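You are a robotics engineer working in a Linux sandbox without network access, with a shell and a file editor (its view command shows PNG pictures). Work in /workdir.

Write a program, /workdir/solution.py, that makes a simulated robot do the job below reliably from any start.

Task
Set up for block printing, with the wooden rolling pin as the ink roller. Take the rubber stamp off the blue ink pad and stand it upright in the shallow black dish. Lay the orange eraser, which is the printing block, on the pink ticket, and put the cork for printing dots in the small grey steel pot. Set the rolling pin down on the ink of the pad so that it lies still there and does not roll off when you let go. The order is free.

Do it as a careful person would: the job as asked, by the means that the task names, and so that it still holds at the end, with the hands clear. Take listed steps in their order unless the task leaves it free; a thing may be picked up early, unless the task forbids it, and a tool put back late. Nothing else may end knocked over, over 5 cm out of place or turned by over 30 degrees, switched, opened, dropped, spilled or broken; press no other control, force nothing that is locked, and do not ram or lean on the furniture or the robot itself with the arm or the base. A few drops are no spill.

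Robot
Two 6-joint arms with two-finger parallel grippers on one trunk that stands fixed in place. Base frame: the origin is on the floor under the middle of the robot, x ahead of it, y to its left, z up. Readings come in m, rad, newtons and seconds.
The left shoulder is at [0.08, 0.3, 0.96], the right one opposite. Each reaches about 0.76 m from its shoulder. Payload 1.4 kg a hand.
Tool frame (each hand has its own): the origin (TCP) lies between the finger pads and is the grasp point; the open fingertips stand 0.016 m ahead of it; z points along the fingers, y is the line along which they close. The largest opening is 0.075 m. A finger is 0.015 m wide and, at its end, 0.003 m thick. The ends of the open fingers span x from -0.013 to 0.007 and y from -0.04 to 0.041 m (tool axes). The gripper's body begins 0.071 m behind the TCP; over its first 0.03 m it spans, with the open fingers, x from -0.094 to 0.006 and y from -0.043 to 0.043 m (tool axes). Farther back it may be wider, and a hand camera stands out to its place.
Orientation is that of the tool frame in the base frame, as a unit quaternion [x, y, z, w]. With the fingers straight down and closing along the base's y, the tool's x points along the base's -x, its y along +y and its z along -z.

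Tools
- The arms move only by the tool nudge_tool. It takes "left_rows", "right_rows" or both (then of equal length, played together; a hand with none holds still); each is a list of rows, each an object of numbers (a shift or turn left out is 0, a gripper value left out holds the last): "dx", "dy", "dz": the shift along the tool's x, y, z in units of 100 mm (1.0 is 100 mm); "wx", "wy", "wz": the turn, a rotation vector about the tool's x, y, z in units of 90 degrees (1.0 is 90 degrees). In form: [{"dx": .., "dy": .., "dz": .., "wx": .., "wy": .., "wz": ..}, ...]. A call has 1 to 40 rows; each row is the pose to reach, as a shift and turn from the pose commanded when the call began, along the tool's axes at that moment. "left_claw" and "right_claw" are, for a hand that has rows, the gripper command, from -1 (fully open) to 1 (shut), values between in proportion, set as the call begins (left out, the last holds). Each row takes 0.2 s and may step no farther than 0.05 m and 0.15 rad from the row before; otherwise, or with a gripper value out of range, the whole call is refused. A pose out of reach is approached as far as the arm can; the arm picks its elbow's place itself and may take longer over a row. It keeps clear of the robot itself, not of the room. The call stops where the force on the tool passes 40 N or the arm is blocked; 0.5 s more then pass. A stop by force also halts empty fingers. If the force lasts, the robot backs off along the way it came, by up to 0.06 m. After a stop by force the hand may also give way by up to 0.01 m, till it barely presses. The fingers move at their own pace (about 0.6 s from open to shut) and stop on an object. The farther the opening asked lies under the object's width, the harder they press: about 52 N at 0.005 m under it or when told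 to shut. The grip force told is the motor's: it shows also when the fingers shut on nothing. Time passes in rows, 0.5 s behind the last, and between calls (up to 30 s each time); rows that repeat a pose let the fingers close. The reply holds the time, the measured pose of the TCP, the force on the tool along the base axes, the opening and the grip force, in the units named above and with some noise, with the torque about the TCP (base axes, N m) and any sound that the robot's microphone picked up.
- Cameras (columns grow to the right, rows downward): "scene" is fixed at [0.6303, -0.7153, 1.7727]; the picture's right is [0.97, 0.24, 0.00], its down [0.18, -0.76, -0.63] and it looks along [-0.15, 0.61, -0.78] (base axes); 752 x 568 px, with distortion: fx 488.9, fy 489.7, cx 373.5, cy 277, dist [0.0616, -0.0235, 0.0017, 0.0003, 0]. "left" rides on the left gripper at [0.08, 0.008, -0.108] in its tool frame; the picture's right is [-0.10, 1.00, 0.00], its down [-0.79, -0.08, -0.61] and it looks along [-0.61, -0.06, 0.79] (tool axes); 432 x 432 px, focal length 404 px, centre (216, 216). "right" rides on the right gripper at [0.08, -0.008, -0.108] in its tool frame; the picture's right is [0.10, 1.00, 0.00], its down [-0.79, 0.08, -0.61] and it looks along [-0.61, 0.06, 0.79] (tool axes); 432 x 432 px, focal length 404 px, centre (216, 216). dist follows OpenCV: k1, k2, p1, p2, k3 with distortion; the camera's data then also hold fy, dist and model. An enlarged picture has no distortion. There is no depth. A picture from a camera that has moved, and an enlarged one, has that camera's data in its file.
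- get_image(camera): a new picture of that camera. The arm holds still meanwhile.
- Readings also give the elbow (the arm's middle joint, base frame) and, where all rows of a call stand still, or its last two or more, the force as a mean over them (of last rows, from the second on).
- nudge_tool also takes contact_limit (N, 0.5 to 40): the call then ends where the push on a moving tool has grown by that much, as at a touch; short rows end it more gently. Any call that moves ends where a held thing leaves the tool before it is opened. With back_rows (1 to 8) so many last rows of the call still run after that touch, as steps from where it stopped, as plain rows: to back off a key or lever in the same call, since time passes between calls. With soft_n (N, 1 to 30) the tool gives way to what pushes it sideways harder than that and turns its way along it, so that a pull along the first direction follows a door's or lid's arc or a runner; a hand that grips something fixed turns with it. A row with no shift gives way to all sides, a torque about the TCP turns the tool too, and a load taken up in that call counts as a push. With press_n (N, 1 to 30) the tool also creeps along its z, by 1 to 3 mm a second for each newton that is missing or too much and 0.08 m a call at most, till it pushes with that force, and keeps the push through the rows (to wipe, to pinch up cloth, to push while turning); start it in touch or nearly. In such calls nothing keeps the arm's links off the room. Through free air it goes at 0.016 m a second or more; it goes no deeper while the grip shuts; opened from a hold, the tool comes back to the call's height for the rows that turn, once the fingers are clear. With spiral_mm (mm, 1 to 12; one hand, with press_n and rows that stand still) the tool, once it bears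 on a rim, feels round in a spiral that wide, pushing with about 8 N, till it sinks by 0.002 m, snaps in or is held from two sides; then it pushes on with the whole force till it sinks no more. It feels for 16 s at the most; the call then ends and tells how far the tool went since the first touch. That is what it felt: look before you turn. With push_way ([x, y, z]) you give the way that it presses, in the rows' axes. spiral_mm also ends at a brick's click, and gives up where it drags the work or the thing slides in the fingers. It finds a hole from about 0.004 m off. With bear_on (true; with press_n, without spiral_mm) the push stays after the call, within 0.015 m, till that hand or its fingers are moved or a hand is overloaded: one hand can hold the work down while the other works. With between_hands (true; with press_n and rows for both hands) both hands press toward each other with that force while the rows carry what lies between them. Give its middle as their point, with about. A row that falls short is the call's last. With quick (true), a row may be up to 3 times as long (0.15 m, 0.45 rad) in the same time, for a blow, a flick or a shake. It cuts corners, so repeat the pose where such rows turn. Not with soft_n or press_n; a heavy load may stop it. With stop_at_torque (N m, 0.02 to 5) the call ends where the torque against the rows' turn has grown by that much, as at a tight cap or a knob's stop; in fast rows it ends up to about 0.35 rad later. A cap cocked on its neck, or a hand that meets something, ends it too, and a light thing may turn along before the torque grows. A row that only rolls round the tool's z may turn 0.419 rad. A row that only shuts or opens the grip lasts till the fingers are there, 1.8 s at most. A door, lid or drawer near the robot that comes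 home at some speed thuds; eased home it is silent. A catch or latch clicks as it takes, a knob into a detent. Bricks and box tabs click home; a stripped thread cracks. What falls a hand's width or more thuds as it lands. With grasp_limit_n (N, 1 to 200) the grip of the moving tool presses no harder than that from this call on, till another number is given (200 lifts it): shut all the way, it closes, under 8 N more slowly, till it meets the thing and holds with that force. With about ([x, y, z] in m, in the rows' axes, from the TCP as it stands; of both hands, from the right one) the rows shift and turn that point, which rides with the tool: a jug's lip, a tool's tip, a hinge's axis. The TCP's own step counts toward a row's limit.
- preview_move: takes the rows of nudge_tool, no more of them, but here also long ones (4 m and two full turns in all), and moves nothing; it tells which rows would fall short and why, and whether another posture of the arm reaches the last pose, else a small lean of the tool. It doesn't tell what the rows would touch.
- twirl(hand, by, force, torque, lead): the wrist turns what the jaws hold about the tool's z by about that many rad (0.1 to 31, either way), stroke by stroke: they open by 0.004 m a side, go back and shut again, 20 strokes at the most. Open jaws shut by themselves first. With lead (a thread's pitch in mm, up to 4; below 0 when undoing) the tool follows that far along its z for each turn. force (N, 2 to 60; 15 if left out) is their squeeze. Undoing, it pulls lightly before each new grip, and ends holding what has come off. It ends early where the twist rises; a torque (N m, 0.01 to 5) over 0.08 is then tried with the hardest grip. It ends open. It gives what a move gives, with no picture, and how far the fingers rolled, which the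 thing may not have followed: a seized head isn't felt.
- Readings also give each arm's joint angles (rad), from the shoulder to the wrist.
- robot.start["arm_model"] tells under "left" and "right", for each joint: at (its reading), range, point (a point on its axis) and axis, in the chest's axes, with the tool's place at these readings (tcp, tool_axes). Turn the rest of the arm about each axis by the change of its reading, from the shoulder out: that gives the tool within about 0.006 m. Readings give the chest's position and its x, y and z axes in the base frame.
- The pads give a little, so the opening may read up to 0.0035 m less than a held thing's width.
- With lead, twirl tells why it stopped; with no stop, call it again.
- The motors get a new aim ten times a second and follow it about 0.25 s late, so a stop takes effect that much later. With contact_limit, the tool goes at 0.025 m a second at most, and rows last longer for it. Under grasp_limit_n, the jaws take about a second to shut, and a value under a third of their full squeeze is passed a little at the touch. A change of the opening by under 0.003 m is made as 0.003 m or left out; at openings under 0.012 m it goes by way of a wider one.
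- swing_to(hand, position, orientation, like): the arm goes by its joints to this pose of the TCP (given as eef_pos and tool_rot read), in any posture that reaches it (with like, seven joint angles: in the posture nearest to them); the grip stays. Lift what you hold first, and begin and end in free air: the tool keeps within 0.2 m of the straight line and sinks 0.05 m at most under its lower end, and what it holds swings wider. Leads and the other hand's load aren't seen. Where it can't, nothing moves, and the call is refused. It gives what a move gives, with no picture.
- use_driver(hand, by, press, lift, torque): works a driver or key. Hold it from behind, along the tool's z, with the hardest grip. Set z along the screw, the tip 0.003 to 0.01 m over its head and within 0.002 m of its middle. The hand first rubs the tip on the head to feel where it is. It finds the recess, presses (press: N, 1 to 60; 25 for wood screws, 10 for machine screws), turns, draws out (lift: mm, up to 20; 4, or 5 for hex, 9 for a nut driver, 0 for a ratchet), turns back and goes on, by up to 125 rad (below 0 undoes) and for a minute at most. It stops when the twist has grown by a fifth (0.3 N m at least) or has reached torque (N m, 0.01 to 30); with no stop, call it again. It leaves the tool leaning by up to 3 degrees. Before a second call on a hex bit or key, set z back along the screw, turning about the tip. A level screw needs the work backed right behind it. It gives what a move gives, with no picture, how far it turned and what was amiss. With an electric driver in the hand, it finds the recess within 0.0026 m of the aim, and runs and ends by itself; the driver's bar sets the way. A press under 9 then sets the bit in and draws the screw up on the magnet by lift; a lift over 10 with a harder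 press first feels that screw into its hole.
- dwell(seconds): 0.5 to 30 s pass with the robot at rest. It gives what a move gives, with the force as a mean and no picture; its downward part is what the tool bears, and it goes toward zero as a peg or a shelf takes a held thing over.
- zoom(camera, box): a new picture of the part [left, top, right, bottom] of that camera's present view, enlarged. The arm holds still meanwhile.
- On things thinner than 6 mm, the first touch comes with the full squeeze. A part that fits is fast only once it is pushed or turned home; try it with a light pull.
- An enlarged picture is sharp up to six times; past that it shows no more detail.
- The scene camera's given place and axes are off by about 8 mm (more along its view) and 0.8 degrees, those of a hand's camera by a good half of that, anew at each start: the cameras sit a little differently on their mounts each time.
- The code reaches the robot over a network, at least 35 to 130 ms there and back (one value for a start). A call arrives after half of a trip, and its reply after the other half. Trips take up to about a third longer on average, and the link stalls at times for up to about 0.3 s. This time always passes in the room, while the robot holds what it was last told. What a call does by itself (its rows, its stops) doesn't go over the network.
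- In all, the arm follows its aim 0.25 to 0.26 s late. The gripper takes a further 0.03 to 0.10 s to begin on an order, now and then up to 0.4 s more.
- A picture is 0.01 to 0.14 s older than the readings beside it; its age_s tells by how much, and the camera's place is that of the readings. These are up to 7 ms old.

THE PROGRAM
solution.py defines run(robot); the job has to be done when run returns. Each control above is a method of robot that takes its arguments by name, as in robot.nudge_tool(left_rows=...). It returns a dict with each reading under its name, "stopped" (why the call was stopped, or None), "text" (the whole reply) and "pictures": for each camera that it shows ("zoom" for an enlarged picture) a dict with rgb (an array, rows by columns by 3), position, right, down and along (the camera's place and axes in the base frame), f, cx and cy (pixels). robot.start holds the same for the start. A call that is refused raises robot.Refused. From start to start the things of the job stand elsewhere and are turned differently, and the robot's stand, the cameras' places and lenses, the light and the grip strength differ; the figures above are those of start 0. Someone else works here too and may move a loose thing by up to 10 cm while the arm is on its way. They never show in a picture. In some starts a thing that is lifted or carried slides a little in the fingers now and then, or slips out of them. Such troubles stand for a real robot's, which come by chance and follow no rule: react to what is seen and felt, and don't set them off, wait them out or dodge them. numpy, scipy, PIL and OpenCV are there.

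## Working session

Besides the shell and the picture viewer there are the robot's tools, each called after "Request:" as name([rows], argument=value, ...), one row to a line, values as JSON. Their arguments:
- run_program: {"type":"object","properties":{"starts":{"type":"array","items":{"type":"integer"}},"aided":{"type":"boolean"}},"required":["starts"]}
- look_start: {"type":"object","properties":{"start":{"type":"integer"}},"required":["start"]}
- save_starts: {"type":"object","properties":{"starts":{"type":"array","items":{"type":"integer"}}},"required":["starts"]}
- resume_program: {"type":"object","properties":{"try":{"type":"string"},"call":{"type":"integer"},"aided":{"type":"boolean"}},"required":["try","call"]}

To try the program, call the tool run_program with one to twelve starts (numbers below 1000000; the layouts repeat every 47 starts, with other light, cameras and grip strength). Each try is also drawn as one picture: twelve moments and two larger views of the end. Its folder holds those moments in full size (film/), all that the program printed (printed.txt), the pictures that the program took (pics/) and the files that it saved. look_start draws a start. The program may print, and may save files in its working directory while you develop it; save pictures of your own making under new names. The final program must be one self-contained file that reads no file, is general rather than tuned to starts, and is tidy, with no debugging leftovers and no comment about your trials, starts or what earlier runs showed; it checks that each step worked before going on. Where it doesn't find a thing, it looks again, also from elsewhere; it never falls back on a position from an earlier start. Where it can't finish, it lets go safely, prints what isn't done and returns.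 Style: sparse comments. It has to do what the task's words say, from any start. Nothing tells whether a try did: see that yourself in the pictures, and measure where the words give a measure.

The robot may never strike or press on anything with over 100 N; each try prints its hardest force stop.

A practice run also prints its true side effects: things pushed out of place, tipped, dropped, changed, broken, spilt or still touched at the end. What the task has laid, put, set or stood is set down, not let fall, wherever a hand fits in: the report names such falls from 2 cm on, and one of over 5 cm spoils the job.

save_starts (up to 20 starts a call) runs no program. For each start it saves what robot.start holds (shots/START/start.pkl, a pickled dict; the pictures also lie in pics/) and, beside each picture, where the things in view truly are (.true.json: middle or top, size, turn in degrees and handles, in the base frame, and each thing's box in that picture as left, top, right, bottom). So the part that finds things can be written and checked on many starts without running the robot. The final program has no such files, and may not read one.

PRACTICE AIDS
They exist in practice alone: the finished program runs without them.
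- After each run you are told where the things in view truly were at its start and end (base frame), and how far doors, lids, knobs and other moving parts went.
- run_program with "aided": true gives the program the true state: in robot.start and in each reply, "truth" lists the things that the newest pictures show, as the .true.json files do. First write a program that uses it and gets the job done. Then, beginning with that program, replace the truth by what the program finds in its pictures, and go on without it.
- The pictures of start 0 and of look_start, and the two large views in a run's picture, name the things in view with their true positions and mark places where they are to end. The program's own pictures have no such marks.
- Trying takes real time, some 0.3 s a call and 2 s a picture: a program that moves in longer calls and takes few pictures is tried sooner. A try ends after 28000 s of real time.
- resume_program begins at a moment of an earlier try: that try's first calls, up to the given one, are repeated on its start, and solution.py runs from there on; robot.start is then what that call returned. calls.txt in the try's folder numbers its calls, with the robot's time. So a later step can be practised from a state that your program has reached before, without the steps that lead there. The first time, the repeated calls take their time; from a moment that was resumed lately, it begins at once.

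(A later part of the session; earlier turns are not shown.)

```bash
cd /workdir; cat src/a_geom.py src/b_shapes.py src/c_vision.py
```

```text
"""Sets up for block printing: stamp into the dish, cork into the pot, eraser onto the
ticket, rolling pin onto the ink pad.

The scene camera gives a map of the counter. Matching the wood grain in the hand
cameras' pictures to that map calibrates both arms and all cameras. The things are
found by fitting their outlines, and each grip and release is planned for reach and
clearance and checked by sight.
"""
from collections import namedtuple
from contextlib import suppress
from itertools import product
from operator import attrgetter

import cv2
import numpy as np
from scipy.optimize import least_squares
from scipy.spatial.transform import Rotation

COUNTER = 0.91
SIDES = ("left", "right")
EX, EY, UP = np.eye(3)
DOWN = np.diag([-1.0, 1.0, -1.0])
OPEN = 0.075
DEG = np.pi / 180
SHOULDER = np.eye(6)[1]


class Trouble(Exception):
    """A step did not work out; the things have to be looked at afresh."""


class Blocked(Trouble):
    """The hand or its load has met something."""


class Misjudged(Trouble):
    """Seen from close by, a thing lies a little off the place that was planned for."""


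def turn(vector):
    return Rotation.from_rotvec(vector).as_matrix()


def about(axis, angle):
    return turn(np.multiply.outer(np.asarray(angle, float), axis))


def rotvec(matrix):
    return Rotation.from_matrix(matrix).as_rotvec()


def length(v):
    return np.linalg.norm(v, axis=-1)


def unit(v):
    return v / (length(v)[..., None] + 1e-12)


def wrap(angle):
    return (angle + np.pi) % (2 * np.pi) - np.pi


def grid(*axes):
    return np.stack(np.meshgrid(*axes, indexing="ij"), -1).reshape(-1, len(axes))


def span(limit, step):
    n = int(round(limit / step))
    return step * np.arange(-n, n + 1)


class Pose:
    """A rigid placement, or an array of them."""

    def __init__(self, p=(0, 0, 0), R=np.eye(3)):
        self.p, self.R = np.asarray(p, float), np.asarray(R, float)

    def __mul__(self, other):
        return Pose(self.p + (self.R @ other.p[..., None])[..., 0], self.R @ other.R)

    def __getitem__(self, i):
        return Pose(self.p[i], self.R[i])

    def inverse(self):
        R = np.swapaxes(self.R, -1, -2)
        return Pose(-(R @ self.p[..., None])[..., 0], R)

    def apply(self, points):
        return self.p[..., None, :] + points @ np.swapaxes(self.R, -1, -2)

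    def local(self, points):
        return (points - self.p) @ self.R

    def moved(self, twist):
        return Pose(self.p + twist[:3], turn(twist[3:]) @ self.R)

    def twist_to(self, other):
        return np.concatenate([other.p - self.p, rotvec(other.R @ np.swapaxes(self.R, -1, -2))], -1)

    def shifted(self, by):
        return Pose(self.p + by, self.R)

    @property
    def yaw(self):
        return np.arctan2(self.R[..., 1, 0], self.R[..., 0, 0])


class Prism:
    """A convex (y, z) polygon drawn out along x."""

    def __init__(self, polygon, half, step):
        a = np.array(polygon, float)
        d = np.roll(a, -1, 0) - a
        sides = np.c_[np.zeros(len(a)), unit(d[:, ::-1] * [1, -1])]
        self.normals = np.vstack([sides, EX, -EX])
        self.levels = np.r_[(sides[:, 1:] * a).sum(1), half, half]
        rows = []
        for i, corner in enumerate(a):
            edges = [(np.r_[-half, corner], 2 * half * EX, sides[i - 1])]
            edges += [(np.r_[s * half, corner], np.r_[0, d[i]], s * EX) for s in (-1, 1)]
            for start, run, face in edges:
                n = max(1, int(length(run) / step))
                rows += [(start + run * (k + 0.5) / n, unit(run), sides[i], face) for k in range(n)]
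        self.points, self.tangents, self.first, self.second = map(np.array, zip(*rows))
        self.skin = np.vstack([self.points] + [np.c_[np.full(len(a), x), a] for x in (-half, half)])

    def distance(self, points):
        return (points @ self.normals.T - self.levels).max(-1)

    def outline(self, eye):
        ray = unit(eye[..., None, :] - self.points)
        a, b = (ray * self.first).sum(-1), (ray * self.second).sum(-1)
        weight = (np.maximum(a, b) > 0.03) * np.where(np.minimum(a, b) < 0.1, 1.0, 0.4)
        return np.broadcast_to(self.points, ray.shape), np.cross(ray, self.tangents), weight


def box(half_x, y0, y1, z0, z1, step):
    return Prism([(y0, z0), (y1, z0), (y1, z1), (y0, z1)], half_x, step)


class Lathe:
    """A (radius, height) profile in mm, turned about an axis."""

    CELL, MARGIN = 0.0005, 0.06

    def __init__(self, profile, axis, step, flanks, rings):
        profile = np.array(profile) / 1000
        self.axis, self.u, self.v = axis, EY, np.cross(axis, EY)
        self.low = profile[:, 1].min() - self.MARGIN
        cells = (profile - [0, self.low]) / self.CELL
        size = (cells.max(0) + self.MARGIN / self.CELL).astype(int)
        solid = cv2.fillPoly(np.zeros(size[::-1], np.uint8), [np.round(cells).astype(np.int32)], 1)
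        depth = lambda m: cv2.distanceTransform(m, cv2.DIST_L2, cv2.DIST_MASK_PRECISE)
        self.table = (depth(1 - solid) - np.maximum(depth(solid) - 1, 0)) * self.CELL
        rows = []
        for i in flanks:
            run = profile[i + 1] - profile[i]
            n = max(1, int(length(run) / step))
            rows += [np.r_[profile[i] + run * (k + 0.5) / n, unit(run[::-1] * [1, -1])] for k in range(n)]
        self.flank = np.array(rows).T
        rows = []
        for i in rings:
            n = max(8, int(2 * np.pi * profile[i, 0] / min(step, 0.007)))
            rows += [(*profile[i], 2 * np.pi * k / n) for k in range(n)]
        r, h, angle = np.array(rows).reshape(-1, 3).T
        self.ring, self.tangents = self.place(r, h, angle), self.place(1.0, 0.0, angle + np.pi / 2)
        r, h = np.vstack([profile, self.flank[:2].T]).T
        self.skin = self.place(r, h, np.arange(12)[:, None] * 30 * DEG).reshape(-1, 3)

    def place(self, r, h, angle):
        parts = r * np.cos(angle), r * np.sin(angle), h + 0 * angle
        return np.stack(parts, -1) @ np.array([self.u, self.v, self.axis])

    def distance(self, points):
        r, h = np.hypot(points @ self.u, points @ self.v), points @ self.axis - self.low
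        rows, columns = self.table.shape
        return self.table[np.clip(h / self.CELL + 0.5, 0, rows - 1).astype(int),
                          np.minimum(r / self.CELL + 0.5, columns - 1).astype(int)]

    def outline(self, eye):
        r, h, nr, nh = self.flank
        a, b, c = ((eye @ e)[..., None] for e in (self.u, self.v, self.axis))
        cosine = (nr * r + nh * (h - c)) / (nr * np.hypot(a, b) + 1e-9)
        angles = [np.arctan2(b, a) + s * np.arccos(np.clip(cosine, -1, 1)) for s in (-1, 1)]
        ray = unit(eye[..., None, :] - self.ring)
        points = [self.place(r, h, t) for t in angles] + [np.broadcast_to(self.ring, ray.shape)]
        normals = [self.place(nr, nh, t) for t in angles] + [np.cross(ray, self.tangents)]
        weights = [1.0 * (abs(cosine) < 1)] * 2 + [np.ones(ray.shape[:-1])]
        return np.concatenate(points, -2), np.concatenate(normals, -2), np.concatenate(weights, -1)


class Wire:
    """A line of edges, through corners in mm, with no body."""

    def __init__(self, corners, step):
        corners = np.array(corners) / 1000
        rows = []
        for start, run in zip(corners, np.diff(corners, axis=0)):
            n = max(1, int(length(run) / step))
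            rows += [(start + run * (k + 0.5) / n, unit(run)) for k in range(n)]
        self.skin, self.tangents = map(np.array, zip(*rows))

    def distance(self, points):
        return np.ones(points.shape[:-1])

    def outline(self, eye):
        return self.skin, np.cross(unit(eye - self.skin), self.tangents), np.ones(len(self.skin))


class Thing:
    """A known shape with its colours, its ways of resting or lying upset and, once found, its pose."""

    def __init__(self, name, parts, paint, period, rests=(np.eye(3),), upsets=()):
        self.name, self.parts, self.period = name, parts, period
        self.paint = [(colour, weight, np.array(points) / 1000) for colour, weight, points in paint]
        self.skin = np.vstack([part.skin for part in parts])
        self.radius = length(self.skin).max()
        self.rests, self.upsets = ([Pose(-UP * (self.skin @ R[2]).min(), R) for R in turns] for turns in (rests, upsets))
        self.tan = any(colour in ("tan", "brown") for colour, _, _ in paint)
        self.pose, self.score, self.last_seen = None, 0.0, np.array([0.7, 0, COUNTER])
        self.handled = self.tumbled = False

    def is_upset(self, pose=None):
        return any(abs((pose or self.pose).R[2] @ upset.R[2]) > 0.8 for upset in self.upsets)

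    def distance(self, points, pose=None):
        local = (pose or self.pose).local(points)
        return np.minimum.reduce([part.distance(local) for part in self.parts])

    def apart(self, pose):
        """How far the thing's surface lies from where it would be in another pose."""
        return max(self.distance(pose.apply(self.skin)).max(), length(pose.p - self.pose.p))

    def shift_from(self, pose):
        """The smallest slide on the counter that takes the thing from a pose to where it lies."""
        angle = wrap(2 * (self.pose.yaw - pose.yaw)) / 2 if self.period and abs(pose.R[2, 0]) < 0.99 else 0
        return Pose(self.pose.p, about(UP, angle)) * Pose(-pose.p)

    def outline(self, pose, eye):
        """Points on the edges seen from the eye, the edges' normals, and weights."""
        local = (pose.inverse() * Pose(eye)).p
        points, normals, weights = zip(*(part.outline(local) for part in self.parts))
        normals = np.concatenate(normals, -2) @ np.swapaxes(pose.R, -1, -2)
        return pose.apply(np.concatenate(points, -2)), normals, np.concatenate(weights, -1)


def circle(radius, z, count=8):
    angle = 2 * np.pi * np.arange(count) / count
    return np.c_[radius * np.cos(angle), radius * np.sin(angle), np.full(count, z)]


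def make_things():
    knob = [(0, 16), (8.8, 16), (7.5, 28), (8.5, 39), (11.5, 47), (14.3, 55), (15.5, 62), (14.6, 67.6),
            (11.8, 72.3), (7, 75.9), (0, 77)]
    half_pin = [(0, 210), (8, 210), (12.8, 194), (12.8, 158), (9.5, 134), (9.5, 130), (24.5, 130), (27.5, 127)]
    pin = [(r, -h) for r, h in half_pin] + half_pin[::-1]
    dish = [(0, 0), (54, 0), (72, 27), (75, 28), (75, 31.5), (71, 32), (52, 7), (0, 7)]
    pot = [(0, 0), (35, 0), (39.5, 4), (40, 60), (42.8, 63), (40, 66), (37.5, 64.5), (36, 60), (36, 3), (0, 3)]
    hexagon = circle(0.011, 0, 6)[:, :2]
    things = [
        Thing("ticket", [box(0.0635, -0.038, 0.038, 0, 0.0012, 0.01)],
              [("pink", 1, grid([-57, 0, 57], [-32, 0, 32], [1]))], np.pi),
        Thing("pad", [box(0.055, -0.036, 0.036, 0, 0.0155, 0.01), box(0.055, 0.037, 0.108, 0, 0.006, 0.01)],
              [("blue", 0.6, grid([-42, -20, 20, 42], [-23, 23], [14])),
               ("dark", 0.4, grid([-45, 0, 45], [55, 98], [3]))], 2 * np.pi),
        Thing("dish", [Lathe(dish, UP, 0.012, [1], [4])],
              [("dark", 1, np.vstack([circle(68, 30, 12), circle(35, 25)])),
               ("dark", -0.5, circle(100, 15, 12))], 0),
        Thing("pot", [Lathe(pot, UP, 0.007, [2], [4, 6])],
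              [("grey", 0.6, circle(40, 66, 12)), ("shade", 0.5, circle(22, 65)),
               ("grey", -0.4, circle(54, 65)), ("dark", -0.2, circle(40, 66, 12))], 0),
        Thing("pin", [Lathe(pin, EX, 0.012, [1, 2, 3, 7, 11, 12, 13], [1, 7, 8, 14])],
              [("tan", 1.2, np.vstack([grid(span(110, 44), [-15, 15], [0]), grid([-190, -160, 160, 190], [0], [0])])),
               ("wood", 0.45, grid([-190, -110, -55, 0, 55, 110, 190], [0], [0])),
               ("tan", -0.9, np.vstack([grid(span(110, 44), [-50, 50], [0]), grid([-170, 170], [-30, 30], [0])]))], np.pi),
        Thing("stamp", [box(0.03, -0.015, 0.015, 0.003, 0.016, 0.006), box(0.0285, -0.0135, 0.0135, 0, 0.003, 0.012),
                        Lathe(knob, UP, 0.003, range(1, 10), [])],
              [("brown", 1, np.vstack([circle(8, 62, 6), grid([0], [0], [30, 42, 52]), grid([-21, 21], [0], [16])])),
               ("brown", -0.5, np.vstack([circle(28, 62, 6), circle(48, 10, 6)]))], np.pi,
              upsets=[turn(s * DEG * tip) for tip in (90 * EX, 68 * EX, 109 * EY) for s in (-1, 1)]),
        Thing("eraser", [box(0.031, -0.011, 0.011, -0.006, 0.006, 0.004)],
              [("orange", 0.7, grid([-25, -12, 2], [-6, 6], [6])),
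               ("grey", 0.3, grid([16, 25], [-6, 6], [6]))], 2 * np.pi, upsets=[about(EX, 90 * DEG)]),
        Thing("cork", [Prism(hexagon, 0.02, 0.004)],
              [("tan", 1, grid([-15, 0, 15], [-5, 5], [0])),
               ("tan", -0.6, np.vstack([grid([-12, 12], [-24, 24], [0]), grid([-33, 33], [0], [0])]))], np.pi,
              rests=[np.eye(3), about(EX, 30 * DEG)], upsets=[about(EY, 90 * DEG)]),
    ]
    return {thing.name: thing for thing in things}


FINGER_EDGE = np.array([(-33, 38.7, -13), (-14, 37.65, 8), (-6, 37.5, 16), (5.7, 37.25, 16), (6.3, 39.9, 15.7),
                        (10.4, 42.3, -16), (12.2, 46.25, -30)])
FINGER_PLATE = np.array([(6.5, 16, 2.5), (-6, 16, 2.5), (-21, 0, 3.5), (-47, -28, 9), (-100, -57, 18),
                         (17, -60, 18), (12.2, -30, 9), (10.4, -16, 5)]) / 1000  # x, z, thickness


def finger_corners(gap, side):
    x, z, thick = FINGER_PLATE.T
    return np.vstack([np.c_[x, side * (gap / 2 + share * thick), z] for share in (0, 1)])


def hand_balls():
    """Balls that fill the shut hand: centres, radii, and how each moves as the fingers open."""
    finger = [(5.3, 14.8, 1.2), (-5, 14.8, 1.2), (6, 7, 1.6), (-12, 8, 1.6), (7, -1, 1.8), (-19, 0, 1.8),
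              (7.5, -9, 2.2), (-26, -7, 2.2), (8, -16, 2.5), (-33, -15, 3), (8, -24, 3.6), (-39, -22, 3.6),
              (8, -32, 4.6), (-45, -30, 4.6), (-12, -14, 2.5), (-18, -30, 4.6), (8, -44, 6.5), (-62, -42, 6.5),
              (-28, -45, 6.5), (8, -58, 9), (-88, -58, 9), (-40, -60, 9)]
    balls = [(x, side * r, z, r, side * 500) for x, z, r in finger for side in (-1, 1)]
    balls += [(x, y, -86, 17, 0) for x in (-79, -44, -9) for y in (-34, 0, 34)]
    balls += [(-44, 0, z, 36, 0) for z in (-120, -155, -190)]
    balls += [(x, 0, -120, r, 0) for x, r in ((10, 10), (35, 10), (60, 10), (89, 21))]
    balls = np.array(balls) / 1000
    return balls[:, :3], balls[:, 3], balls[:, 4:] * EY


BALLS, RADII, SPREAD = hand_balls()
IN_FINGER = SPREAD[:, 1] != 0


def hand_points(tools, gap):
    return tools.apply(BALLS + SPREAD * np.asarray(gap)[..., None, None])


Sighting = namedtuple("Sighting", "score seen pose")
UNSEEN = Sighting(0.0, 0.0, None)


def blur(image, sigma):
    return cv2.GaussianBlur(image, (0, 0), sigma)


def ramp(value, start, end):
    return np.clip((value - start) / (end - start), 0, 1)


def sample(image, uv, how=cv2.INTER_LINEAR):
    flat = uv.reshape(-1, 2).astype(np.float32)
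    padded = np.resize(flat, (len(flat) // 1024 + 1, 1024, 2))
    values = cv2.remap(image, padded, None, how).reshape(-1, *image.shape[2:])
    return values[:len(flat)].reshape(uv.shape[:-1] + image.shape[2:])


def contrast(change):
    return np.sqrt(change ** 2 @ np.float32([1, 2.5, 2.5]))


class View:
    """A picture with its camera's pose, and a mask of the pixels that show the room."""

    def __init__(self, rgb, pose, focal, centre):
        self.rgb, self.pose, self.focal, self.centre = rgb, pose, focal, np.array(centre)
        self.mask = np.pad(np.ones(np.subtract(rgb.shape[:2], 6), np.uint8), 3)
        r, g, b = np.moveaxis(np.log(blur(rgb.astype(np.float32), 0.6) + 6), -1, 0)
        self.tones = np.dstack([(r + g + b) / 3, r - g, g - b])
        self.maps = {}

    @classmethod
    def of(cls, picture):
        axes = np.array([picture[key] for key in ("right", "down", "along")]).T
        pose = Pose(picture["position"], Rotation.from_matrix(axes).as_matrix())
        return cls(picture["rgb"], pose, picture["f"], (picture["cx"] - 0.5, picture["cy"] - 0.5))

    def project(self, points, pose=None):
        d = (pose or self.pose).local(points)
        return np.clip(self.centre + self.focal * d[..., :2] / np.maximum(d[..., 2:], 1e-3), -2e4, 2e4)

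    def rays(self, uv):
        return np.concatenate([(uv - self.centre) / self.focal, np.ones_like(uv[..., :1])], -1)

    def shows(self, uv):
        return sample(self.mask, uv, cv2.INTER_NEAREST) > 0

    def hide(self, points, margin, mask=None):
        """Masks what lies within a margin (m) of the points' hull."""
        points = points[self.pose.local(points)[:, 2] > 0.02]
        if len(points):
            mask = self.mask if mask is None else mask
            hull = cv2.convexHull(self.project(points).astype(np.int32))
            cv2.fillConvexPoly(mask, hull, 0)
            cv2.polylines(mask, [hull], True, 0, int(2 * margin * self.focal / length(points - self.pose.p).mean()) + 1)

    def coarseness(self):
        """The length of each pixel on the counter."""
        rays = self.rays(np.dstack(np.indices(self.mask.shape)[::-1]))
        dip = np.maximum(-unit(rays) @ self.pose.R[2], 1e-3)
        return (self.pose.p[2] - COUNTER) / self.focal / dip ** 2

    def grain_at(self, point):
        """The length of the pixel that shows this point of the counter."""
        return length(self.pose.p - point) ** 2 / self.focal / max(self.pose.p[2] - point[2], 1e-3)

    def across(self, normals):
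        return unit((normals @ self.pose.R)[..., :2])

    def wood_tone(self):
        a, b = self.tones[::4, ::4, 1], self.tones[::4, ::4, 2]
        wood = (self.mask[::4, ::4] > 0) & (a > 0.05) & (a < 0.5) & (b > 0.15) & (b < 0.7)
        return np.median(self.tones[::4, ::4][wood], 0) if wood.any() else np.float32([4.7, 0.2, 0.32])

    def colour(self, name):
        """How well each pixel has the colour, judged against the counter's wood."""
        if name not in self.maps:
            light, a, b = np.moveaxis(blur(self.tones, 1.5) - self.wood_tone(), -1, 0)
            grey = ramp(a + b, -0.2, -0.33) * ramp(a + b, -1.0, -0.8) * ramp(a, 0.02, -0.05)
            wood = ramp(abs(a), 0.25, 0.15) * ramp(b, -0.2, -0.12) * ramp(b, 0.6, 0.45)
            self.maps.update(
                grey=grey, wood=wood, shade=ramp(light, -0.2, -0.6), dark=grey * ramp(light, 0, -0.35),
                tan=wood * ramp(b - np.maximum(1.2 * a, -0.03), 0, 0.16) * ramp(light, -1.2, -0.8),
                brown=ramp(a, 0.01, 0.07) * ramp(a, 0.32, 0.22) * ramp(b, 0.05, 0.13),
                pink=ramp(a, 0.02, 0.1) * ramp(b, -0.2, -0.35) * ramp(a, 0.7, 0.55),
                blue=ramp(a + b, -0.85, -1.1), orange=ramp(a, 0.18, 0.3) * ramp(b - 0.4 * a, 0, 0.1))
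        return self.maps[name]

    def compare(self, earlier):
        """Adds the colour "new": what has changed since an earlier picture from the same place."""
        change = blur(self.tones - earlier.tones, 1.5)
        change = ramp(contrast(change - np.median(change[self.mask > 0], 0)), 0.06, 0.14)
        self.maps["new"] = cv2.dilate(np.maximum(change, 1 - earlier.mask), np.ones((3, 3)))

    def ridges(self):
        """Edge strength in eight directions, spread by a few pixels."""
        if "ridges" not in self.maps:
            dv, du = np.gradient(blur(self.tones, 1.0), axis=(0, 1))
            whole = np.hypot(contrast(du), contrast(dv))
            layers = []
            for angle in np.arange(8, dtype=np.float32) * np.pi / 8:
                part = contrast(du * np.cos(angle) + dv * np.sin(angle))
                strength = part ** 2 / (part ** 2 + 0.03 ** 2) * (part / (whole + 1e-6)) ** 6
                layers.append(cv2.dilate(blur(strength, 1.0), np.ones((5, 5))))
            self.maps["ridges"] = np.dstack(layers)
        return self.maps["ridges"]


def on_counter(pose, rays):
    d = rays @ pose.R.T
    return pose.p + d * (COUNTER - pose.p[2]) / np.minimum(d[..., 2:], -1e-3)


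MAP_CELL, MAP_CORNER, MAP_SIZE = 0.001, np.array([0.26, -0.72, COUNTER]), (1440, 720)


def flatten(view, image):
    """An image of the view laid onto the counter's plane: rows go along x, columns along y."""
    lens = np.c_[view.focal * np.eye(3, 2), np.r_[view.centre, 1]]
    plane = np.c_[EY * MAP_CELL, EX * MAP_CELL, MAP_CORNER - view.pose.p]
    return cv2.warpPerspective(image, lens @ view.pose.R.T @ plane, MAP_SIZE,
                               flags=cv2.INTER_LINEAR | cv2.WARP_INVERSE_MAP)


def mosaic(tiles):
    """Joins scene pictures into the one that their camera would take straight down."""
    total, weights = 0, 1e-6
    for tile in tiles:
        inside = np.minimum(cv2.distanceTransform(tile.mask, cv2.DIST_L2, 3), 40)
        weight = flatten(tile, np.float32(inside * (MAP_CELL / tile.coarseness()) ** 2))
        total, weights = total + flatten(tile, tile.rgb) * weight[..., None], weights + weight
    eye = tiles[0].pose.p
    pose = Pose(eye, np.array([EY, EX, -UP]).T)
    view = View((total / weights[..., None]).astype(np.uint8), pose, (eye[2] - COUNTER) / MAP_CELL,
                (eye - MAP_CORNER)[1::-1] / MAP_CELL)
    view.mask = cv2.erode((weights > 1e-3).astype(np.uint8), np.ones((5, 5)))
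    return view


def counter_spots(view):
    """Places within the outline of the counter's wood in a mosaic."""
    wood = cv2.morphologyEx(np.uint8(view.mask * (view.colour("wood") > 0.8)), cv2.MORPH_OPEN, np.ones((9, 9)))
    outlines = cv2.findContours(wood, cv2.RETR_EXTERNAL, cv2.CHAIN_APPROX_SIMPLE)[0]
    top = cv2.fillConvexPoly(0 * wood, cv2.convexHull(max(outlines, key=cv2.contourArea)), 1)
    spots = grid(np.arange(0.36, 0.86, 0.005), np.arange(-0.64, 0.64, 0.005), [COUNTER])
    return spots[sample(top, view.project(spots)) > 0]


def hidden(points, eye, solids, way=1, margin=-0.0007):
    """Which points lie behind (way -1: before) or in any of the (thing, pose) pairs."""
    sight = eye - points
    steps = way * np.r_[0.002:0.03:0.002, 0.03:0.2:0.005]
    path = points[:, None] + unit(sight)[:, None] * np.minimum(steps, length(sight)[:, None])[..., None]
    behind = np.zeros(len(points), bool)
    for thing, pose in solids:
        if length(path[::4, ::4] - pose.p).min() < thing.radius + 0.04:
            behind |= thing.distance(path, pose).min(1) < margin
    return behind


def covered(thing, points, eye, others):
    """Which of the thing's points are hidden, or could be mistaken for a thing of like colour behind."""
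    alike = [(other, pose) for other, pose in others if other.tan and thing.tan and other.radius > thing.radius]
    return hidden(points, eye, others) | hidden(points, eye, alike, -1, 0.003)


def edge_profiles(view, uv, normal, pixel, reach, spread):
    """Edge quality (0 to 1) along each normal, in steps of `pixel` pixels."""
    along = normal[:, ::-1] * [1, -1]
    offsets = np.arange(-reach - 1, reach + 2)[:, None, None] * normal[:, None, None]
    offsets = offsets + np.linspace(-2, 2, 5)[:, None] * along[:, None, None]
    tones = sample(view.tones, uv[:, None, None] + pixel * offsets).mean(2)
    strength = contrast(tones[:, 2:] - tones[:, :-2]).astype(np.float32)
    peak = cv2.dilate(strength, np.ones((1, 5))) + 1e-6
    quality = peak ** 2 / (peak ** 2 + 0.075 ** 2) * (strength / peak) ** 2
    return cv2.dilate(quality, np.ones((1, 2 * spread + 1)))


def fit(thing, pose, views, freedoms, others=(), rounds=3):
    """Moves the pose within the freedoms (twists) to where the outline meets the pictures' edges.

    Returns the pose, the mean edge quality and how much of an outline was in sight in all views.
    """
    freedoms = np.array(freedoms, float)
    lever = thing.radius * 0.8
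    sizes = length(freedoms[:, :3]) + lever * length(freedoms[:, 3:])
    limit = 12000 ** (1 / len(sizes)) / 2
    score = seen = 0.0
    for left in range(rounds, 0, -1):
        cell = max(sizes.max() / limit, 0.0003)
        counts = np.maximum(np.round(sizes / cell), 1)
        trials = grid(*(span(1, 1 / n) for n in counts)).astype(np.float32)
        total, weight, seen = np.zeros(len(trials)), 0.0, 0.0
        for view in views:
            points, normals, weights = thing.outline(pose, view.pose.p)
            keep = (weights > 0) & (points[:, 2] > COUNTER - 0.01) & ~hidden(points, view.pose.p, [(thing, pose)])
            whole = weights[keep].sum()
            keep &= view.shows(view.project(points)) & ~covered(thing, points, view.pose.p, others)
            if keep.sum() < 4:
                continue
            points, normal, weights = points[keep], view.across(normals[keep]), weights[keep]
            uv = view.project(points)
            scale = view.focal / length(pose.p - view.pose.p)
            pixel = max(1.0, scale * min(max(cell, 0.0004), 0.001))
            moves = [view.project(points + 0.01 * (f[:3] + np.cross(f[3:], points - pose.p))) - uv for f in freedoms]
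            shifts = trials @ np.float32((np.array(moves) * normal).sum(-1) * 100 / pixel)
            reach = int(abs(shifts).max()) + 2
            quality = edge_profiles(view, uv, normal, pixel, reach, int(0.6 * cell * scale / pixel))
            rows = np.broadcast_to(np.arange(len(uv), dtype=np.float32), shifts.shape)
            total += cv2.remap(quality, shifts + reach, np.ascontiguousarray(rows), cv2.INTER_LINEAR) @ weights
            weight, seen = weight + weights.sum(), seen + weights.sum() / whole
        if weight == 0:
            return pose, 0.0, 0.0
        best = np.argmax(total / weight - 0.01 * (trials ** 2).sum(1))
        pose, score = pose.moved(trials[best] @ freedoms), total[best] / weight
        shrink = np.minimum(2.0 / counts, 0.7)
        freedoms, sizes = freedoms * shrink[:, None], sizes * shrink
    return pose, score, seen


def sliding(thing, shift):
    twists = [np.r_[EX * shift, 0, 0, 0], np.r_[EY * shift, 0, 0, 0], np.r_[0, 0, 0, UP * shift / thing.radius]]
    return twists if thing.period else twists[:2]


def paint_of(thing, pose, views):
    """The fallen stamp shows other colours than usual, but it shows as new."""
    if thing.name == "stamp" and thing.is_upset(pose) and any("new" in view.maps for view in views):
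        return [("new", 0.55, thing.skin[::len(thing.skin) // 24]), ("brown", 0.25, thing.paint[0][2][:9])]
    return thing.paint


def judge(thing, pose, views, freedoms, others):
    """Fits the thing near a pose and scores its edges and colours there."""
    pose, edges, seen = fit(thing, pose, views, freedoms, others)
    paint = 0
    for colour, weight, points in paint_of(thing, pose, views):
        points, values = pose.apply(points), []
        for view in views:
            uv = view.project(points)
            shown = view.shows(uv) & ~covered(thing, points, view.pose.p, others + [(thing, pose)] * (weight < 0))
            values += list(sample(view.colour(colour), uv)[shown])
        paint += weight * np.mean(values or [0.5])
    return Sighting((paint + 1.5 * edges) / 2.5 - 0.04 * thing.is_upset(pose), seen, pose)


def paint_score(paint, poses, view):
    score = 0
    for colour, weight, points in paint:
        uv = view.project(poses.apply(points))
        shown = view.shows(uv)
        score = score + weight * (sample(view.colour(colour), uv) * shown).sum(-1) / np.maximum(
            shown.sum(-1), 0.5 * len(points))
    return score


def candidates(thing, view, spots, rests, others, count=6):
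    """The likeliest poses of the thing at any of the spots, best first."""
    paint = paint_of(thing, rests[0], [view])
    colour, _, points = paint[0]
    middles = spots + UP * rests[0].apply(points)[:, 2].mean()
    uv = view.project(middles)
    size = min(int(length(points).max() * view.focal / np.median(length(spots - view.pose.p))), 200)
    likely = view.shows(uv) & (sample(cv2.blur(view.colour(colour), (size, size)), uv) > 0.1)
    if likely.any() and thing.radius < 0.04:
        likely[likely] = ~covered(thing, middles[likely], view.pose.p, others)
    spots = spots[likely]
    step = min(0.007 / thing.radius, 12 * DEG)
    found, ridges = [], view.ridges()
    for rest in rests:
        for yaw in np.arange(0, thing.period or step, step) if len(spots) else []:
            turned = Pose(R=about(UP, yaw)) * rest
            poses = Pose(spots + turned.p, np.broadcast_to(turned.R, (len(spots), 3, 3)))
            colours = paint_score(paint, Pose(poses.p, turned.R), view)
            top = np.argsort(-colours)[:150]
            points, normals, weights = thing.outline(poses[top], view.pose.p)
            uv, normal = view.project(points), view.across(normals)
            u, v = np.moveaxis(uv.astype(int), -1, 0)
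            layer = np.round(np.arctan2(normal[..., 1], normal[..., 0]) * 8 / np.pi).astype(int) % 8
            edges = ridges[v.clip(0, ridges.shape[0] - 1), u.clip(0, ridges.shape[1] - 1), layer]
            scores = colours[top] + 1.5 * (np.where(view.shows(uv), edges, 0.2) * weights).sum(-1) / weights.sum(-1)
            found += [(scores[i], poses[top[i]]) for i in np.argsort(-scores)[:25]]
    results = []
    for _, pose in sorted(found, key=lambda item: -item[0])[:400]:
        if any(length(pose.p - old.p) < 0.012 and np.trace(pose.R.T @ old.R) > 2.8 for old in results):
            continue
        skin = pose.apply(thing.skin)
        if all(other.distance(skin, at).min() > -0.005 - 0.003 * thing.handled for other, at in others):
            if covered(thing, skin[::7], view.pose.p, others).mean() < 0.6 or not thing.tan:
                results.append(pose)
        if len(results) == count:
            break
    return results
```

```bash
cd /workdir; cat src/d_kin.py src/e_grain.py src/f_arm.py
```

```text
class Linkage:
    """One arm's kinematics, from the robot's own model."""

    JOINTS = [0, 1, 3, 4, 5, 6]

    def __init__(self, model, chest):
        pick = lambda key: np.array(model[key], float)[self.JOINTS]
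        self.at, self.range, self.axes = pick("at"), pick("range"), unit(pick("axis"))
        self.points = pick("point") + chest
        axes = Rotation.from_matrix(np.array(model["tool_axes"]).T).as_matrix()
        self.tool = Pose(np.array(model["tcp"]) + chest, axes)
        base, shoulder, elbow, wrist, swivel, roll = self.points
        centre = roll + self.axes[5] * ((swivel - roll) @ self.axes[5])
        self.centre = self.tool.local(centre)
        self.offset = length((shoulder - base)[:2])
        self.links = length(np.diff([shoulder, elbow, wrist, centre], axis=0))
        self.zero, self.signs = np.zeros(6), np.ones(6)
        angles = self.solve(self.tool)[0]
        signs = [np.sign(self.solve(self.forward(self.at + 0.05 * e))[0] - angles) @ e
                 for e in np.eye(6)]
        self.signs = np.array(signs)
        self.zero = self.at - self.signs * angles

    def frames(self, q):
        pose, frames = Pose(), []
        for point, axis, angle in zip(self.points, self.axes, np.moveaxis(q - self.at, -1, 0)):
            R = about(axis, angle)
            pose = pose * Pose(point - R @ point, R)
            frames.append(pose)
        return frames

    def forward(self, q):
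        return self.frames(q)[-1] * self.tool

    def hinges(self, q):
        frames = self.frames(q)
        points = np.stack([f.p + f.R @ p for f, p in zip(frames, self.points)], -2)
        return points, np.stack([f.R @ a for f, a in zip(frames, self.axes)], -2)

    def jacobian(self, q, point):
        points, axes = self.hinges(q)
        return np.hstack([np.cross(axes, point - points), axes]).T

    def solve(self, pose):
        """Joint angles for tool poses, and by how much each lies within reach (m)."""
        upper, fore, wrist = self.links
        centre = pose.p + pose.R @ self.centre - self.points[0]
        swing = np.arctan2(centre[..., 1], centre[..., 0])
        R = about(UP, -swing) @ pose.R
        x, z = R[..., 0], R[..., 2]
        pitch = np.arctan2(z[..., 0], -z[..., 2])
        swivel = np.arcsin(np.clip(z[..., 1], -1, 1))
        back = np.stack([-np.cos(pitch), 0 * pitch, -np.sin(pitch)], -1)
        roll = np.arctan2((np.cross(back, x) * z).sum(-1), (back * x).sum(-1))
        out = length(centre[..., :2]) - self.offset - wrist * np.sin(pitch)
        up = centre[..., 2] + self.points[0, 2] - self.points[1, 2] + wrist * np.cos(pitch)
        reach = np.hypot(out, up)
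        bend = np.arccos(np.clip((reach ** 2 - upper ** 2 - fore ** 2) / (2 * upper * fore), -1, 1))
        lean = np.arctan2(out, up) - np.arctan2(fore * np.sin(bend), upper + fore * np.cos(bend))
        angles = np.stack([swing, lean, bend, np.pi - pitch - lean - bend, swivel, roll], -1)
        return self.zero + self.signs * angles, upper + fore - reach


def grain(view, things):
    """The wood's fine pattern laid onto the map, and where it shows."""
    coarseness = view.coarseness()
    wood = np.uint8(view.mask * (view.colour("wood") > 0.8) * (coarseness < 0.004))
    for thing in things:
        view.hide(thing.pose.apply(thing.skin), 0.004, wood)
    light = blur(view.tones[..., 0], np.clip(0.4 * MAP_CELL / np.median(coarseness), 0.3, 1.2))
    weight = cv2.erode(np.float32(flatten(view, 255 * wood) > 250), np.ones((3, 3)))
    mean = lambda image, sigma: blur(image * weight, sigma) / (blur(weight, sigma) + 1e-4)
    light = flatten(view, light)
    fine = mean(light, 1) - mean(light, 4)
    return np.clip(fine / np.sqrt(mean(fine ** 2, 10) + 1e-5), -2.5, 2.5) * weight, weight


def grain_matches(chart, view, things, half, reach, step):
    """Rays of the view, the points of the chart that look the same, and how alike they are."""
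    pattern, weight = grain(view, things)
    filled = cv2.blur(weight, (2 * half + 1,) * 2)
    wide, rows = half + reach, []
    for i, j in wide + step * np.argwhere(filled[wide:-wide:step, wide:-wide:step] > 0.7):
        patch = pattern[i - half:i + half + 1, j - half:j + half + 1]
        likeness = cv2.matchTemplate(chart[i - wide:i + wide + 1, j - wide:j + wide + 1], patch, cv2.TM_CCORR)
        a, b = np.unravel_index(likeness.argmax(), likeness.shape)
        if not (0 < a < 2 * reach and 0 < b < 2 * reach):
            continue
        n = likeness[a - 1:a + 2, b - 1:b + 2]
        skew = (n[2, 0] + n[0, 2] - n[0, 0] - n[2, 2]) / 4
        curve = np.array([[2 * n[1, 1] - n[2, 1] - n[0, 1], skew], [skew, 2 * n[1, 1] - n[1, 2] - n[1, 0]]])
        if np.linalg.det(curve) > 0:
            peak = np.clip(np.linalg.solve(curve, [n[2, 1] - n[0, 1], n[1, 2] - n[1, 0]]) / 2, -1, 1)
            rows.append((i, j, 0, i + a - reach + peak[0], j + b - reach + peak[1], 0, n[1, 1] / patch.size))
    rows = np.array(rows).reshape(-1, 7)
    rays = unit(view.pose.local(MAP_CORNER + MAP_CELL * rows[:, :3]))
    return rays, MAP_CORNER + MAP_CELL * rows[:, 3:6], rows[:, 6]


def misfit(pose, rays, points):
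    """Distances on the counter, in units of a match's accuracy across and along the grain."""
    return (on_counter(pose, rays) - points)[:, :2] / [0.0004, 0.0009]


def consensus(pose, rays, points):
    """The turn of the camera that most matches agree on, and which these are."""
    a, b = rays @ pose.R.T, unit(points - pose.p)
    pairs = np.random.default_rng(0).integers(len(a), size=(6000, 2))
    first, second = (a[pairs].prod(1).sum(-1), b[pairs].prod(1).sum(-1))
    pairs = pairs[(abs(np.arccos(first.clip(-1, 1)) - np.arccos(second.clip(-1, 1))) < 0.025) & (first < 0.995)]

    def triad(v):
        u, w = unit(v[:, 0] + v[:, 1]), unit(v[:, 0] - v[:, 1])
        return np.stack([u, w, np.cross(u, w)], -1)

    turns = np.vstack([triad(b[pairs[:1500]]) @ triad(a[pairs[:1500]]).transpose(0, 2, 1), [np.eye(3)]])
    agree = np.array([length(a @ R.T - b) < 0.018 for R in turns[np.trace(turns, 0, 1, 2) > 2.95]])
    best = agree.sum(1).argmax()
    return Pose(pose.p, turns[np.trace(turns, 0, 1, 2) > 2.95][best] @ pose.R), agree[best]


def register(chart, view, things, rough):
    """Corrects the view's pose by the wood's grain; returns the matches, or None if they are too few."""
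    given = view.pose
    doubt = np.repeat([0.03, 0.2] if rough else [0.0015, 0.005], 3)
    stages = [(16, 55, 12, 5), (12, 12, 12, 4), (12, 6, 12, 2)] if rough else [(12, 10, 8, 3)]
    for half, reach, step, scale in stages + [(10, 3, 10 if rough else 7, 1)]:
        rays, points, likeness = grain_matches(chart, view, things, half, reach, step)
        keep = likeness > 0.25
        if reach > 20 and len(rays) > 10:
            view.pose, keep = consensus(view.pose, rays, points)
        if keep.sum() < 8:
            break
        rays, points = rays[keep], points[keep]

        def residuals(x):
            gaps = misfit(given.moved(x), rays, points).ravel() / scale
            return np.r_[np.sign(gaps) * np.sqrt(np.log1p(gaps ** 2)), 2 * x / doubt]

        view.pose = given.moved(least_squares(residuals, given.twist_to(view.pose), x_scale=0.01, max_nfev=30).x)
        good = length(misfit(view.pose, rays, points)) < 2.5
        if scale == 1 and good.sum() > max(40 if rough else 25, 0.4 * len(likeness)):
            return rays[good], points[good]
    view.pose = given
    return None


def adjust(scene, arms, shots):
    """Fits the arms' errors to their shots (arm, angles, view, matches); returns the scene camera's twist."""
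    terms = []
    for arm, q, view, (rays, points) in shots:
        some = np.linspace(0, len(rays) - 1, 60).astype(int)
        rays, points = rays[some], points[some]
        here = misfit(view.pose, rays, points)
        slope = np.array([(misfit(view.pose.moved(1e-5 * e), rays, points) - here).ravel() for e in np.eye(6)]).T / 1e-5
        modes, gains, _ = np.linalg.svd(slope * np.repeat([0.0006, 0.002], 3), full_matrices=False)
        whiten = np.eye(len(modes)) - modes * (1 - 1 / np.hypot(1, gains)) @ modes.T
        terms.append((view.pose, rays, scene.local(points), slope, whiten))
    doubt = np.concatenate([np.repeat([0.02, 0.014], 3)] + [Arm.DOUBT] * len(arms))

    def residuals(x):
        rows = [x]
        for arm, errors in zip(arms, (x * doubt)[6:].reshape(len(arms), -1)):
            arm.errors = errors
            own = [i for i, shot in enumerate(shots) if shot[0] is arm]
            cameras = arm.camera(np.array([shots[i][1] for i in own]))
            for n, i in enumerate(own):
                pose, rays, scene_rays, slope, whiten = terms[i]
                gaps = misfit(pose, rays, on_counter(scene.moved((x * doubt)[:6]), scene_rays)).ravel()
                rows.append(whiten @ (gaps + slope @ pose.twist_to(cameras[n])))
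        return np.concatenate(rows)

    x = least_squares(residuals, np.zeros(len(doubt)), max_nfev=12).x
    residuals(x)
    return x[:6] * doubt[:6]


class Arm:
    """One arm: its readings, their errors, and its moves. Poses here are true ones."""

    # Spread of the errors: joint offsets, joint sag per lever, twist of the base, twist of the camera.
    DOUBT = np.r_[[0.015] * 3, [0.04] * 3, [0.02] * 6, [0.001] * 3, 0.004, 0.02, 0, [0.0045] * 3, [0.008] * 3]
    # How far friction holds each joint behind its command.
    LAG = np.array([0.1, 0.4, 0.12, 0.12, 0.22, 0.2]) * DEG

    def __init__(self, robot, side):
        self.robot, self.side = robot, side
        self.linkage = Linkage(robot.start["arm_model"][side], np.array(robot.start["chest position"]))
        self.errors, self.tip, self.drift = np.zeros(len(self.DOUBT)), Pose(), Pose()
        self.read(robot.start)
        self.mount = self.reading.inverse() * View.of(robot.start["pictures"][side]).pose
        self.command, self.target, self.astray = self.reading, self.q, True
        self.bias, self.heading = np.zeros(6), np.zeros(6)

    def read(self, reply):
        value = lambda name: reply[f"{self.side}_{name}"]
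        self.reading = Pose(value("eef_pos"), Rotation.from_quat(value("tool_rot")).as_matrix())
        self.q, self.gap = self.linkage.solve(self.reading)[0], value("finger_gap")

    def deviation(self, q):
        points, axes = self.linkage.hinges(q)
        hand = self.linkage.forward(q).apply(np.array([(-0.03, 0, -0.1)]))
        levers = (np.cross(UP, hand - points) * axes).sum(-1)
        return self.errors[:6] + self.errors[6:12] * levers

    def base(self):
        foot = Pose(self.linkage.points[0])
        return foot.moved(self.errors[12:18]) * foot.inverse()

    def flange(self, q):
        return self.base() * self.linkage.forward(q + self.deviation(q))

    def camera(self, q):
        return self.flange(q) * self.mount.moved(self.errors[18:])

    def tool(self, q):
        return self.drift * self.flange(q) * self.tip

    def reach(self, pose):
        """How far within reach tool poses are (m)."""
        q, slack = self.linkage.solve((self.drift * self.base()).inverse() * pose * self.tip.inverse())
        q = q - self.errors[:6]
        room = np.minimum(q - self.linkage.range[:, 0], self.linkage.range[:, 1] - q).min(-1)
        return np.minimum(slack, 0.1 * room)

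    def joints(self, pose):
        q = self.linkage.solve((self.drift * self.base()).inverse() * pose * self.tip.inverse())[0]
        return q - self.deviation(q - self.errors[:6])

    def picture(self, picture):
        """The angles at which the hand's picture was taken, and the picture with the hand masked."""
        view = View.of(picture)
        q = self.linkage.solve(view.pose * self.mount.inverse())[0]
        view.pose = self.camera(q)
        view.mask[340:] = 0
        for side in (-1, 1):
            view.hide((self.flange(q) * self.tip).apply(finger_corners(self.gap, side)), 0.001 if self.errors.any() else 0.004)
        return q, view

    def hide_in(self, view):
        tool, hinges = self.tool(self.q), self.linkage.hinges(self.q)[0]
        for side in (-1, 1):
            view.hide(tool.apply(finger_corners(self.gap, side)), 0.003)
        for first, last, margin in ((0, 9, 0.022), (9, 12, 0.04), (12, 15, 0.012), (15, 16, 0.025)):
            view.hide(tool.apply(BALLS[~IN_FINGER][first:last]), margin)
        for i, margin in enumerate((0.06, 0.06, 0.08, 0.05, 0.05)):
            view.hide(hinges[i:i + 2], margin)

    def find_fingers(self, pictures):
        """Places the open fingers by their outline in the hand's pictures."""
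        stand = Pose(2 * UP)
        views = [View.of(picture) for picture in pictures]
        for view in views:
            view.pose = stand * self.mount.moved(self.errors[18:])
        fingers = Thing("fingers", [Wire(FINGER_EDGE * [1, side, 1], 0.003) for side in (-1, 1)], [], 0)
        pose, score, _ = fit(fingers, stand, views, np.diag([0.006] * 3 + [0, 0, 0.03])[[0, 1, 2, 5]], rounds=4)
        self.tip = pose.shifted(-stand.p)
        return score

    def call(self, control, **arguments):
        try:
            reply = control(**arguments)
        except self.robot.Refused as refusal:
            raise Trouble(f"the {self.side} arm could not move: {refusal}")
        self.read(reply)
        if reply["stopped"]:
            self.command, self.target, self.astray = self.reading, self.q, True
            raise Blocked(f"the {self.side} arm was {reply['stopped']}")

    def swing(self, q):
        """Goes by the joints, after which the commanded pose is known exactly."""
        pose = self.linkage.forward(q)
        self.call(self.robot.swing_to, hand=self.side, position=pose.p.tolist(), like=np.insert(q, 2, 0).tolist(),
                  orientation=Rotation.from_matrix(pose.R).as_quat().tolist())
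        self.command, self.target, self.astray = pose, q, False
        self.heading = np.clip((q - self.q) / self.LAG, -1, 1)

    def play(self, poses, **options):
        path = [self.command]
        for pose in poses:
            twist = path[-1].twist_to(pose)
            count = int(max(length(twist[:3]) / 0.045, length(twist[3:]) / 0.14)) + 1
            path += [path[-1].moved(twist * (k + 1) / count) for k in range(count)]
        for first in range(1, len(path), 24):
            part = path[first:first + 24]
            steps = [self.command.inverse() * pose for pose in part]
            rows = [dict(zip(("dx", "dy", "dz", "wx", "wy", "wz"), np.r_[s.p / 0.1, rotvec(s.R) / (90 * DEG)].tolist()))
                    for s in steps]
            self.call(self.robot.nudge_tool, **{f"{self.side}_rows": rows}, **options)
            self.command = part[-1]

    def follow(self, waypoints, pace):
        """Goes through joint angles at a pace in m a row, leading each joint by its lag, and eases in."""
        path = np.vstack([self.q, waypoints])
        path = np.vstack([np.linspace(a, b, 8, endpoint=False) for a, b in zip(path, path[1:])] + [path[-1]])
        poses = self.linkage.forward(path)
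        twists = poses[:-1].twist_to(poses[1:])
        way = np.r_[0, np.cumsum(np.maximum(length(twists[:, :3]), 0.3 * length(twists[:, 3:])) + 1e-9)]
        marks = [way[-1]]
        while (step := min(pace, 0.001 + 0.6 * (way[-1] - marks[0]), 0.002 + 0.5 * marks[0])) < marks[0]:
            marks.insert(0, marks[0] - step)
        rows = np.array([np.interp(marks, way, column) for column in path.T]).T
        aims = []
        for before, q in zip(np.vstack([self.q, rows]), rows):
            self.heading = np.clip(self.heading + (q - before) / (0.1 * DEG), -1, 1)
            aims.append(q + self.bias + self.LAG * self.heading)
        self.target = path[-1]
        self.play(self.linkage.forward(np.array(aims)))

    def line(self, pose, pace=0.006):
        start = self.tool(self.q)
        twist = start.twist_to(pose)
        count = int(length(twist[:3]) / 0.01) + 1
        self.follow([self.joints(start.moved(twist * (k + 1) / count)) for k in range(count)], pace)

    def settle(self, pose, tolerance, tries=5):
        """Goes straight to the pose, learning what the arm falls short by; returns how near it has been."""
        nearest = np.inf
        for _ in range(tries):
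            self.line(pose)
            self.bias = np.clip(self.bias + 0.85 * (self.target - self.q), -2.5 * DEG, 2.5 * DEG)
            if (nearest := min(nearest, length(self.tool(self.q).p - pose.p))) < tolerance:
                break
        return nearest

    def unload(self, bias):
        """Hands a load over to its support by easing back to the bias of the empty hand."""
        aims = np.linspace(self.target + self.bias, self.q + bias, 8) + self.LAG * self.heading
        self.bias = bias
        self.play(self.linkage.forward(aims))

    def wait(self, seconds):
        self.read(self.robot.dwell(seconds=seconds))

    def grip(self, gap, **options):
        options[f"{self.side}_claw"] = float(np.clip(1 - 2 * gap / OPEN, -1, 1))
        self.play([self.command] * 3, **options)
```

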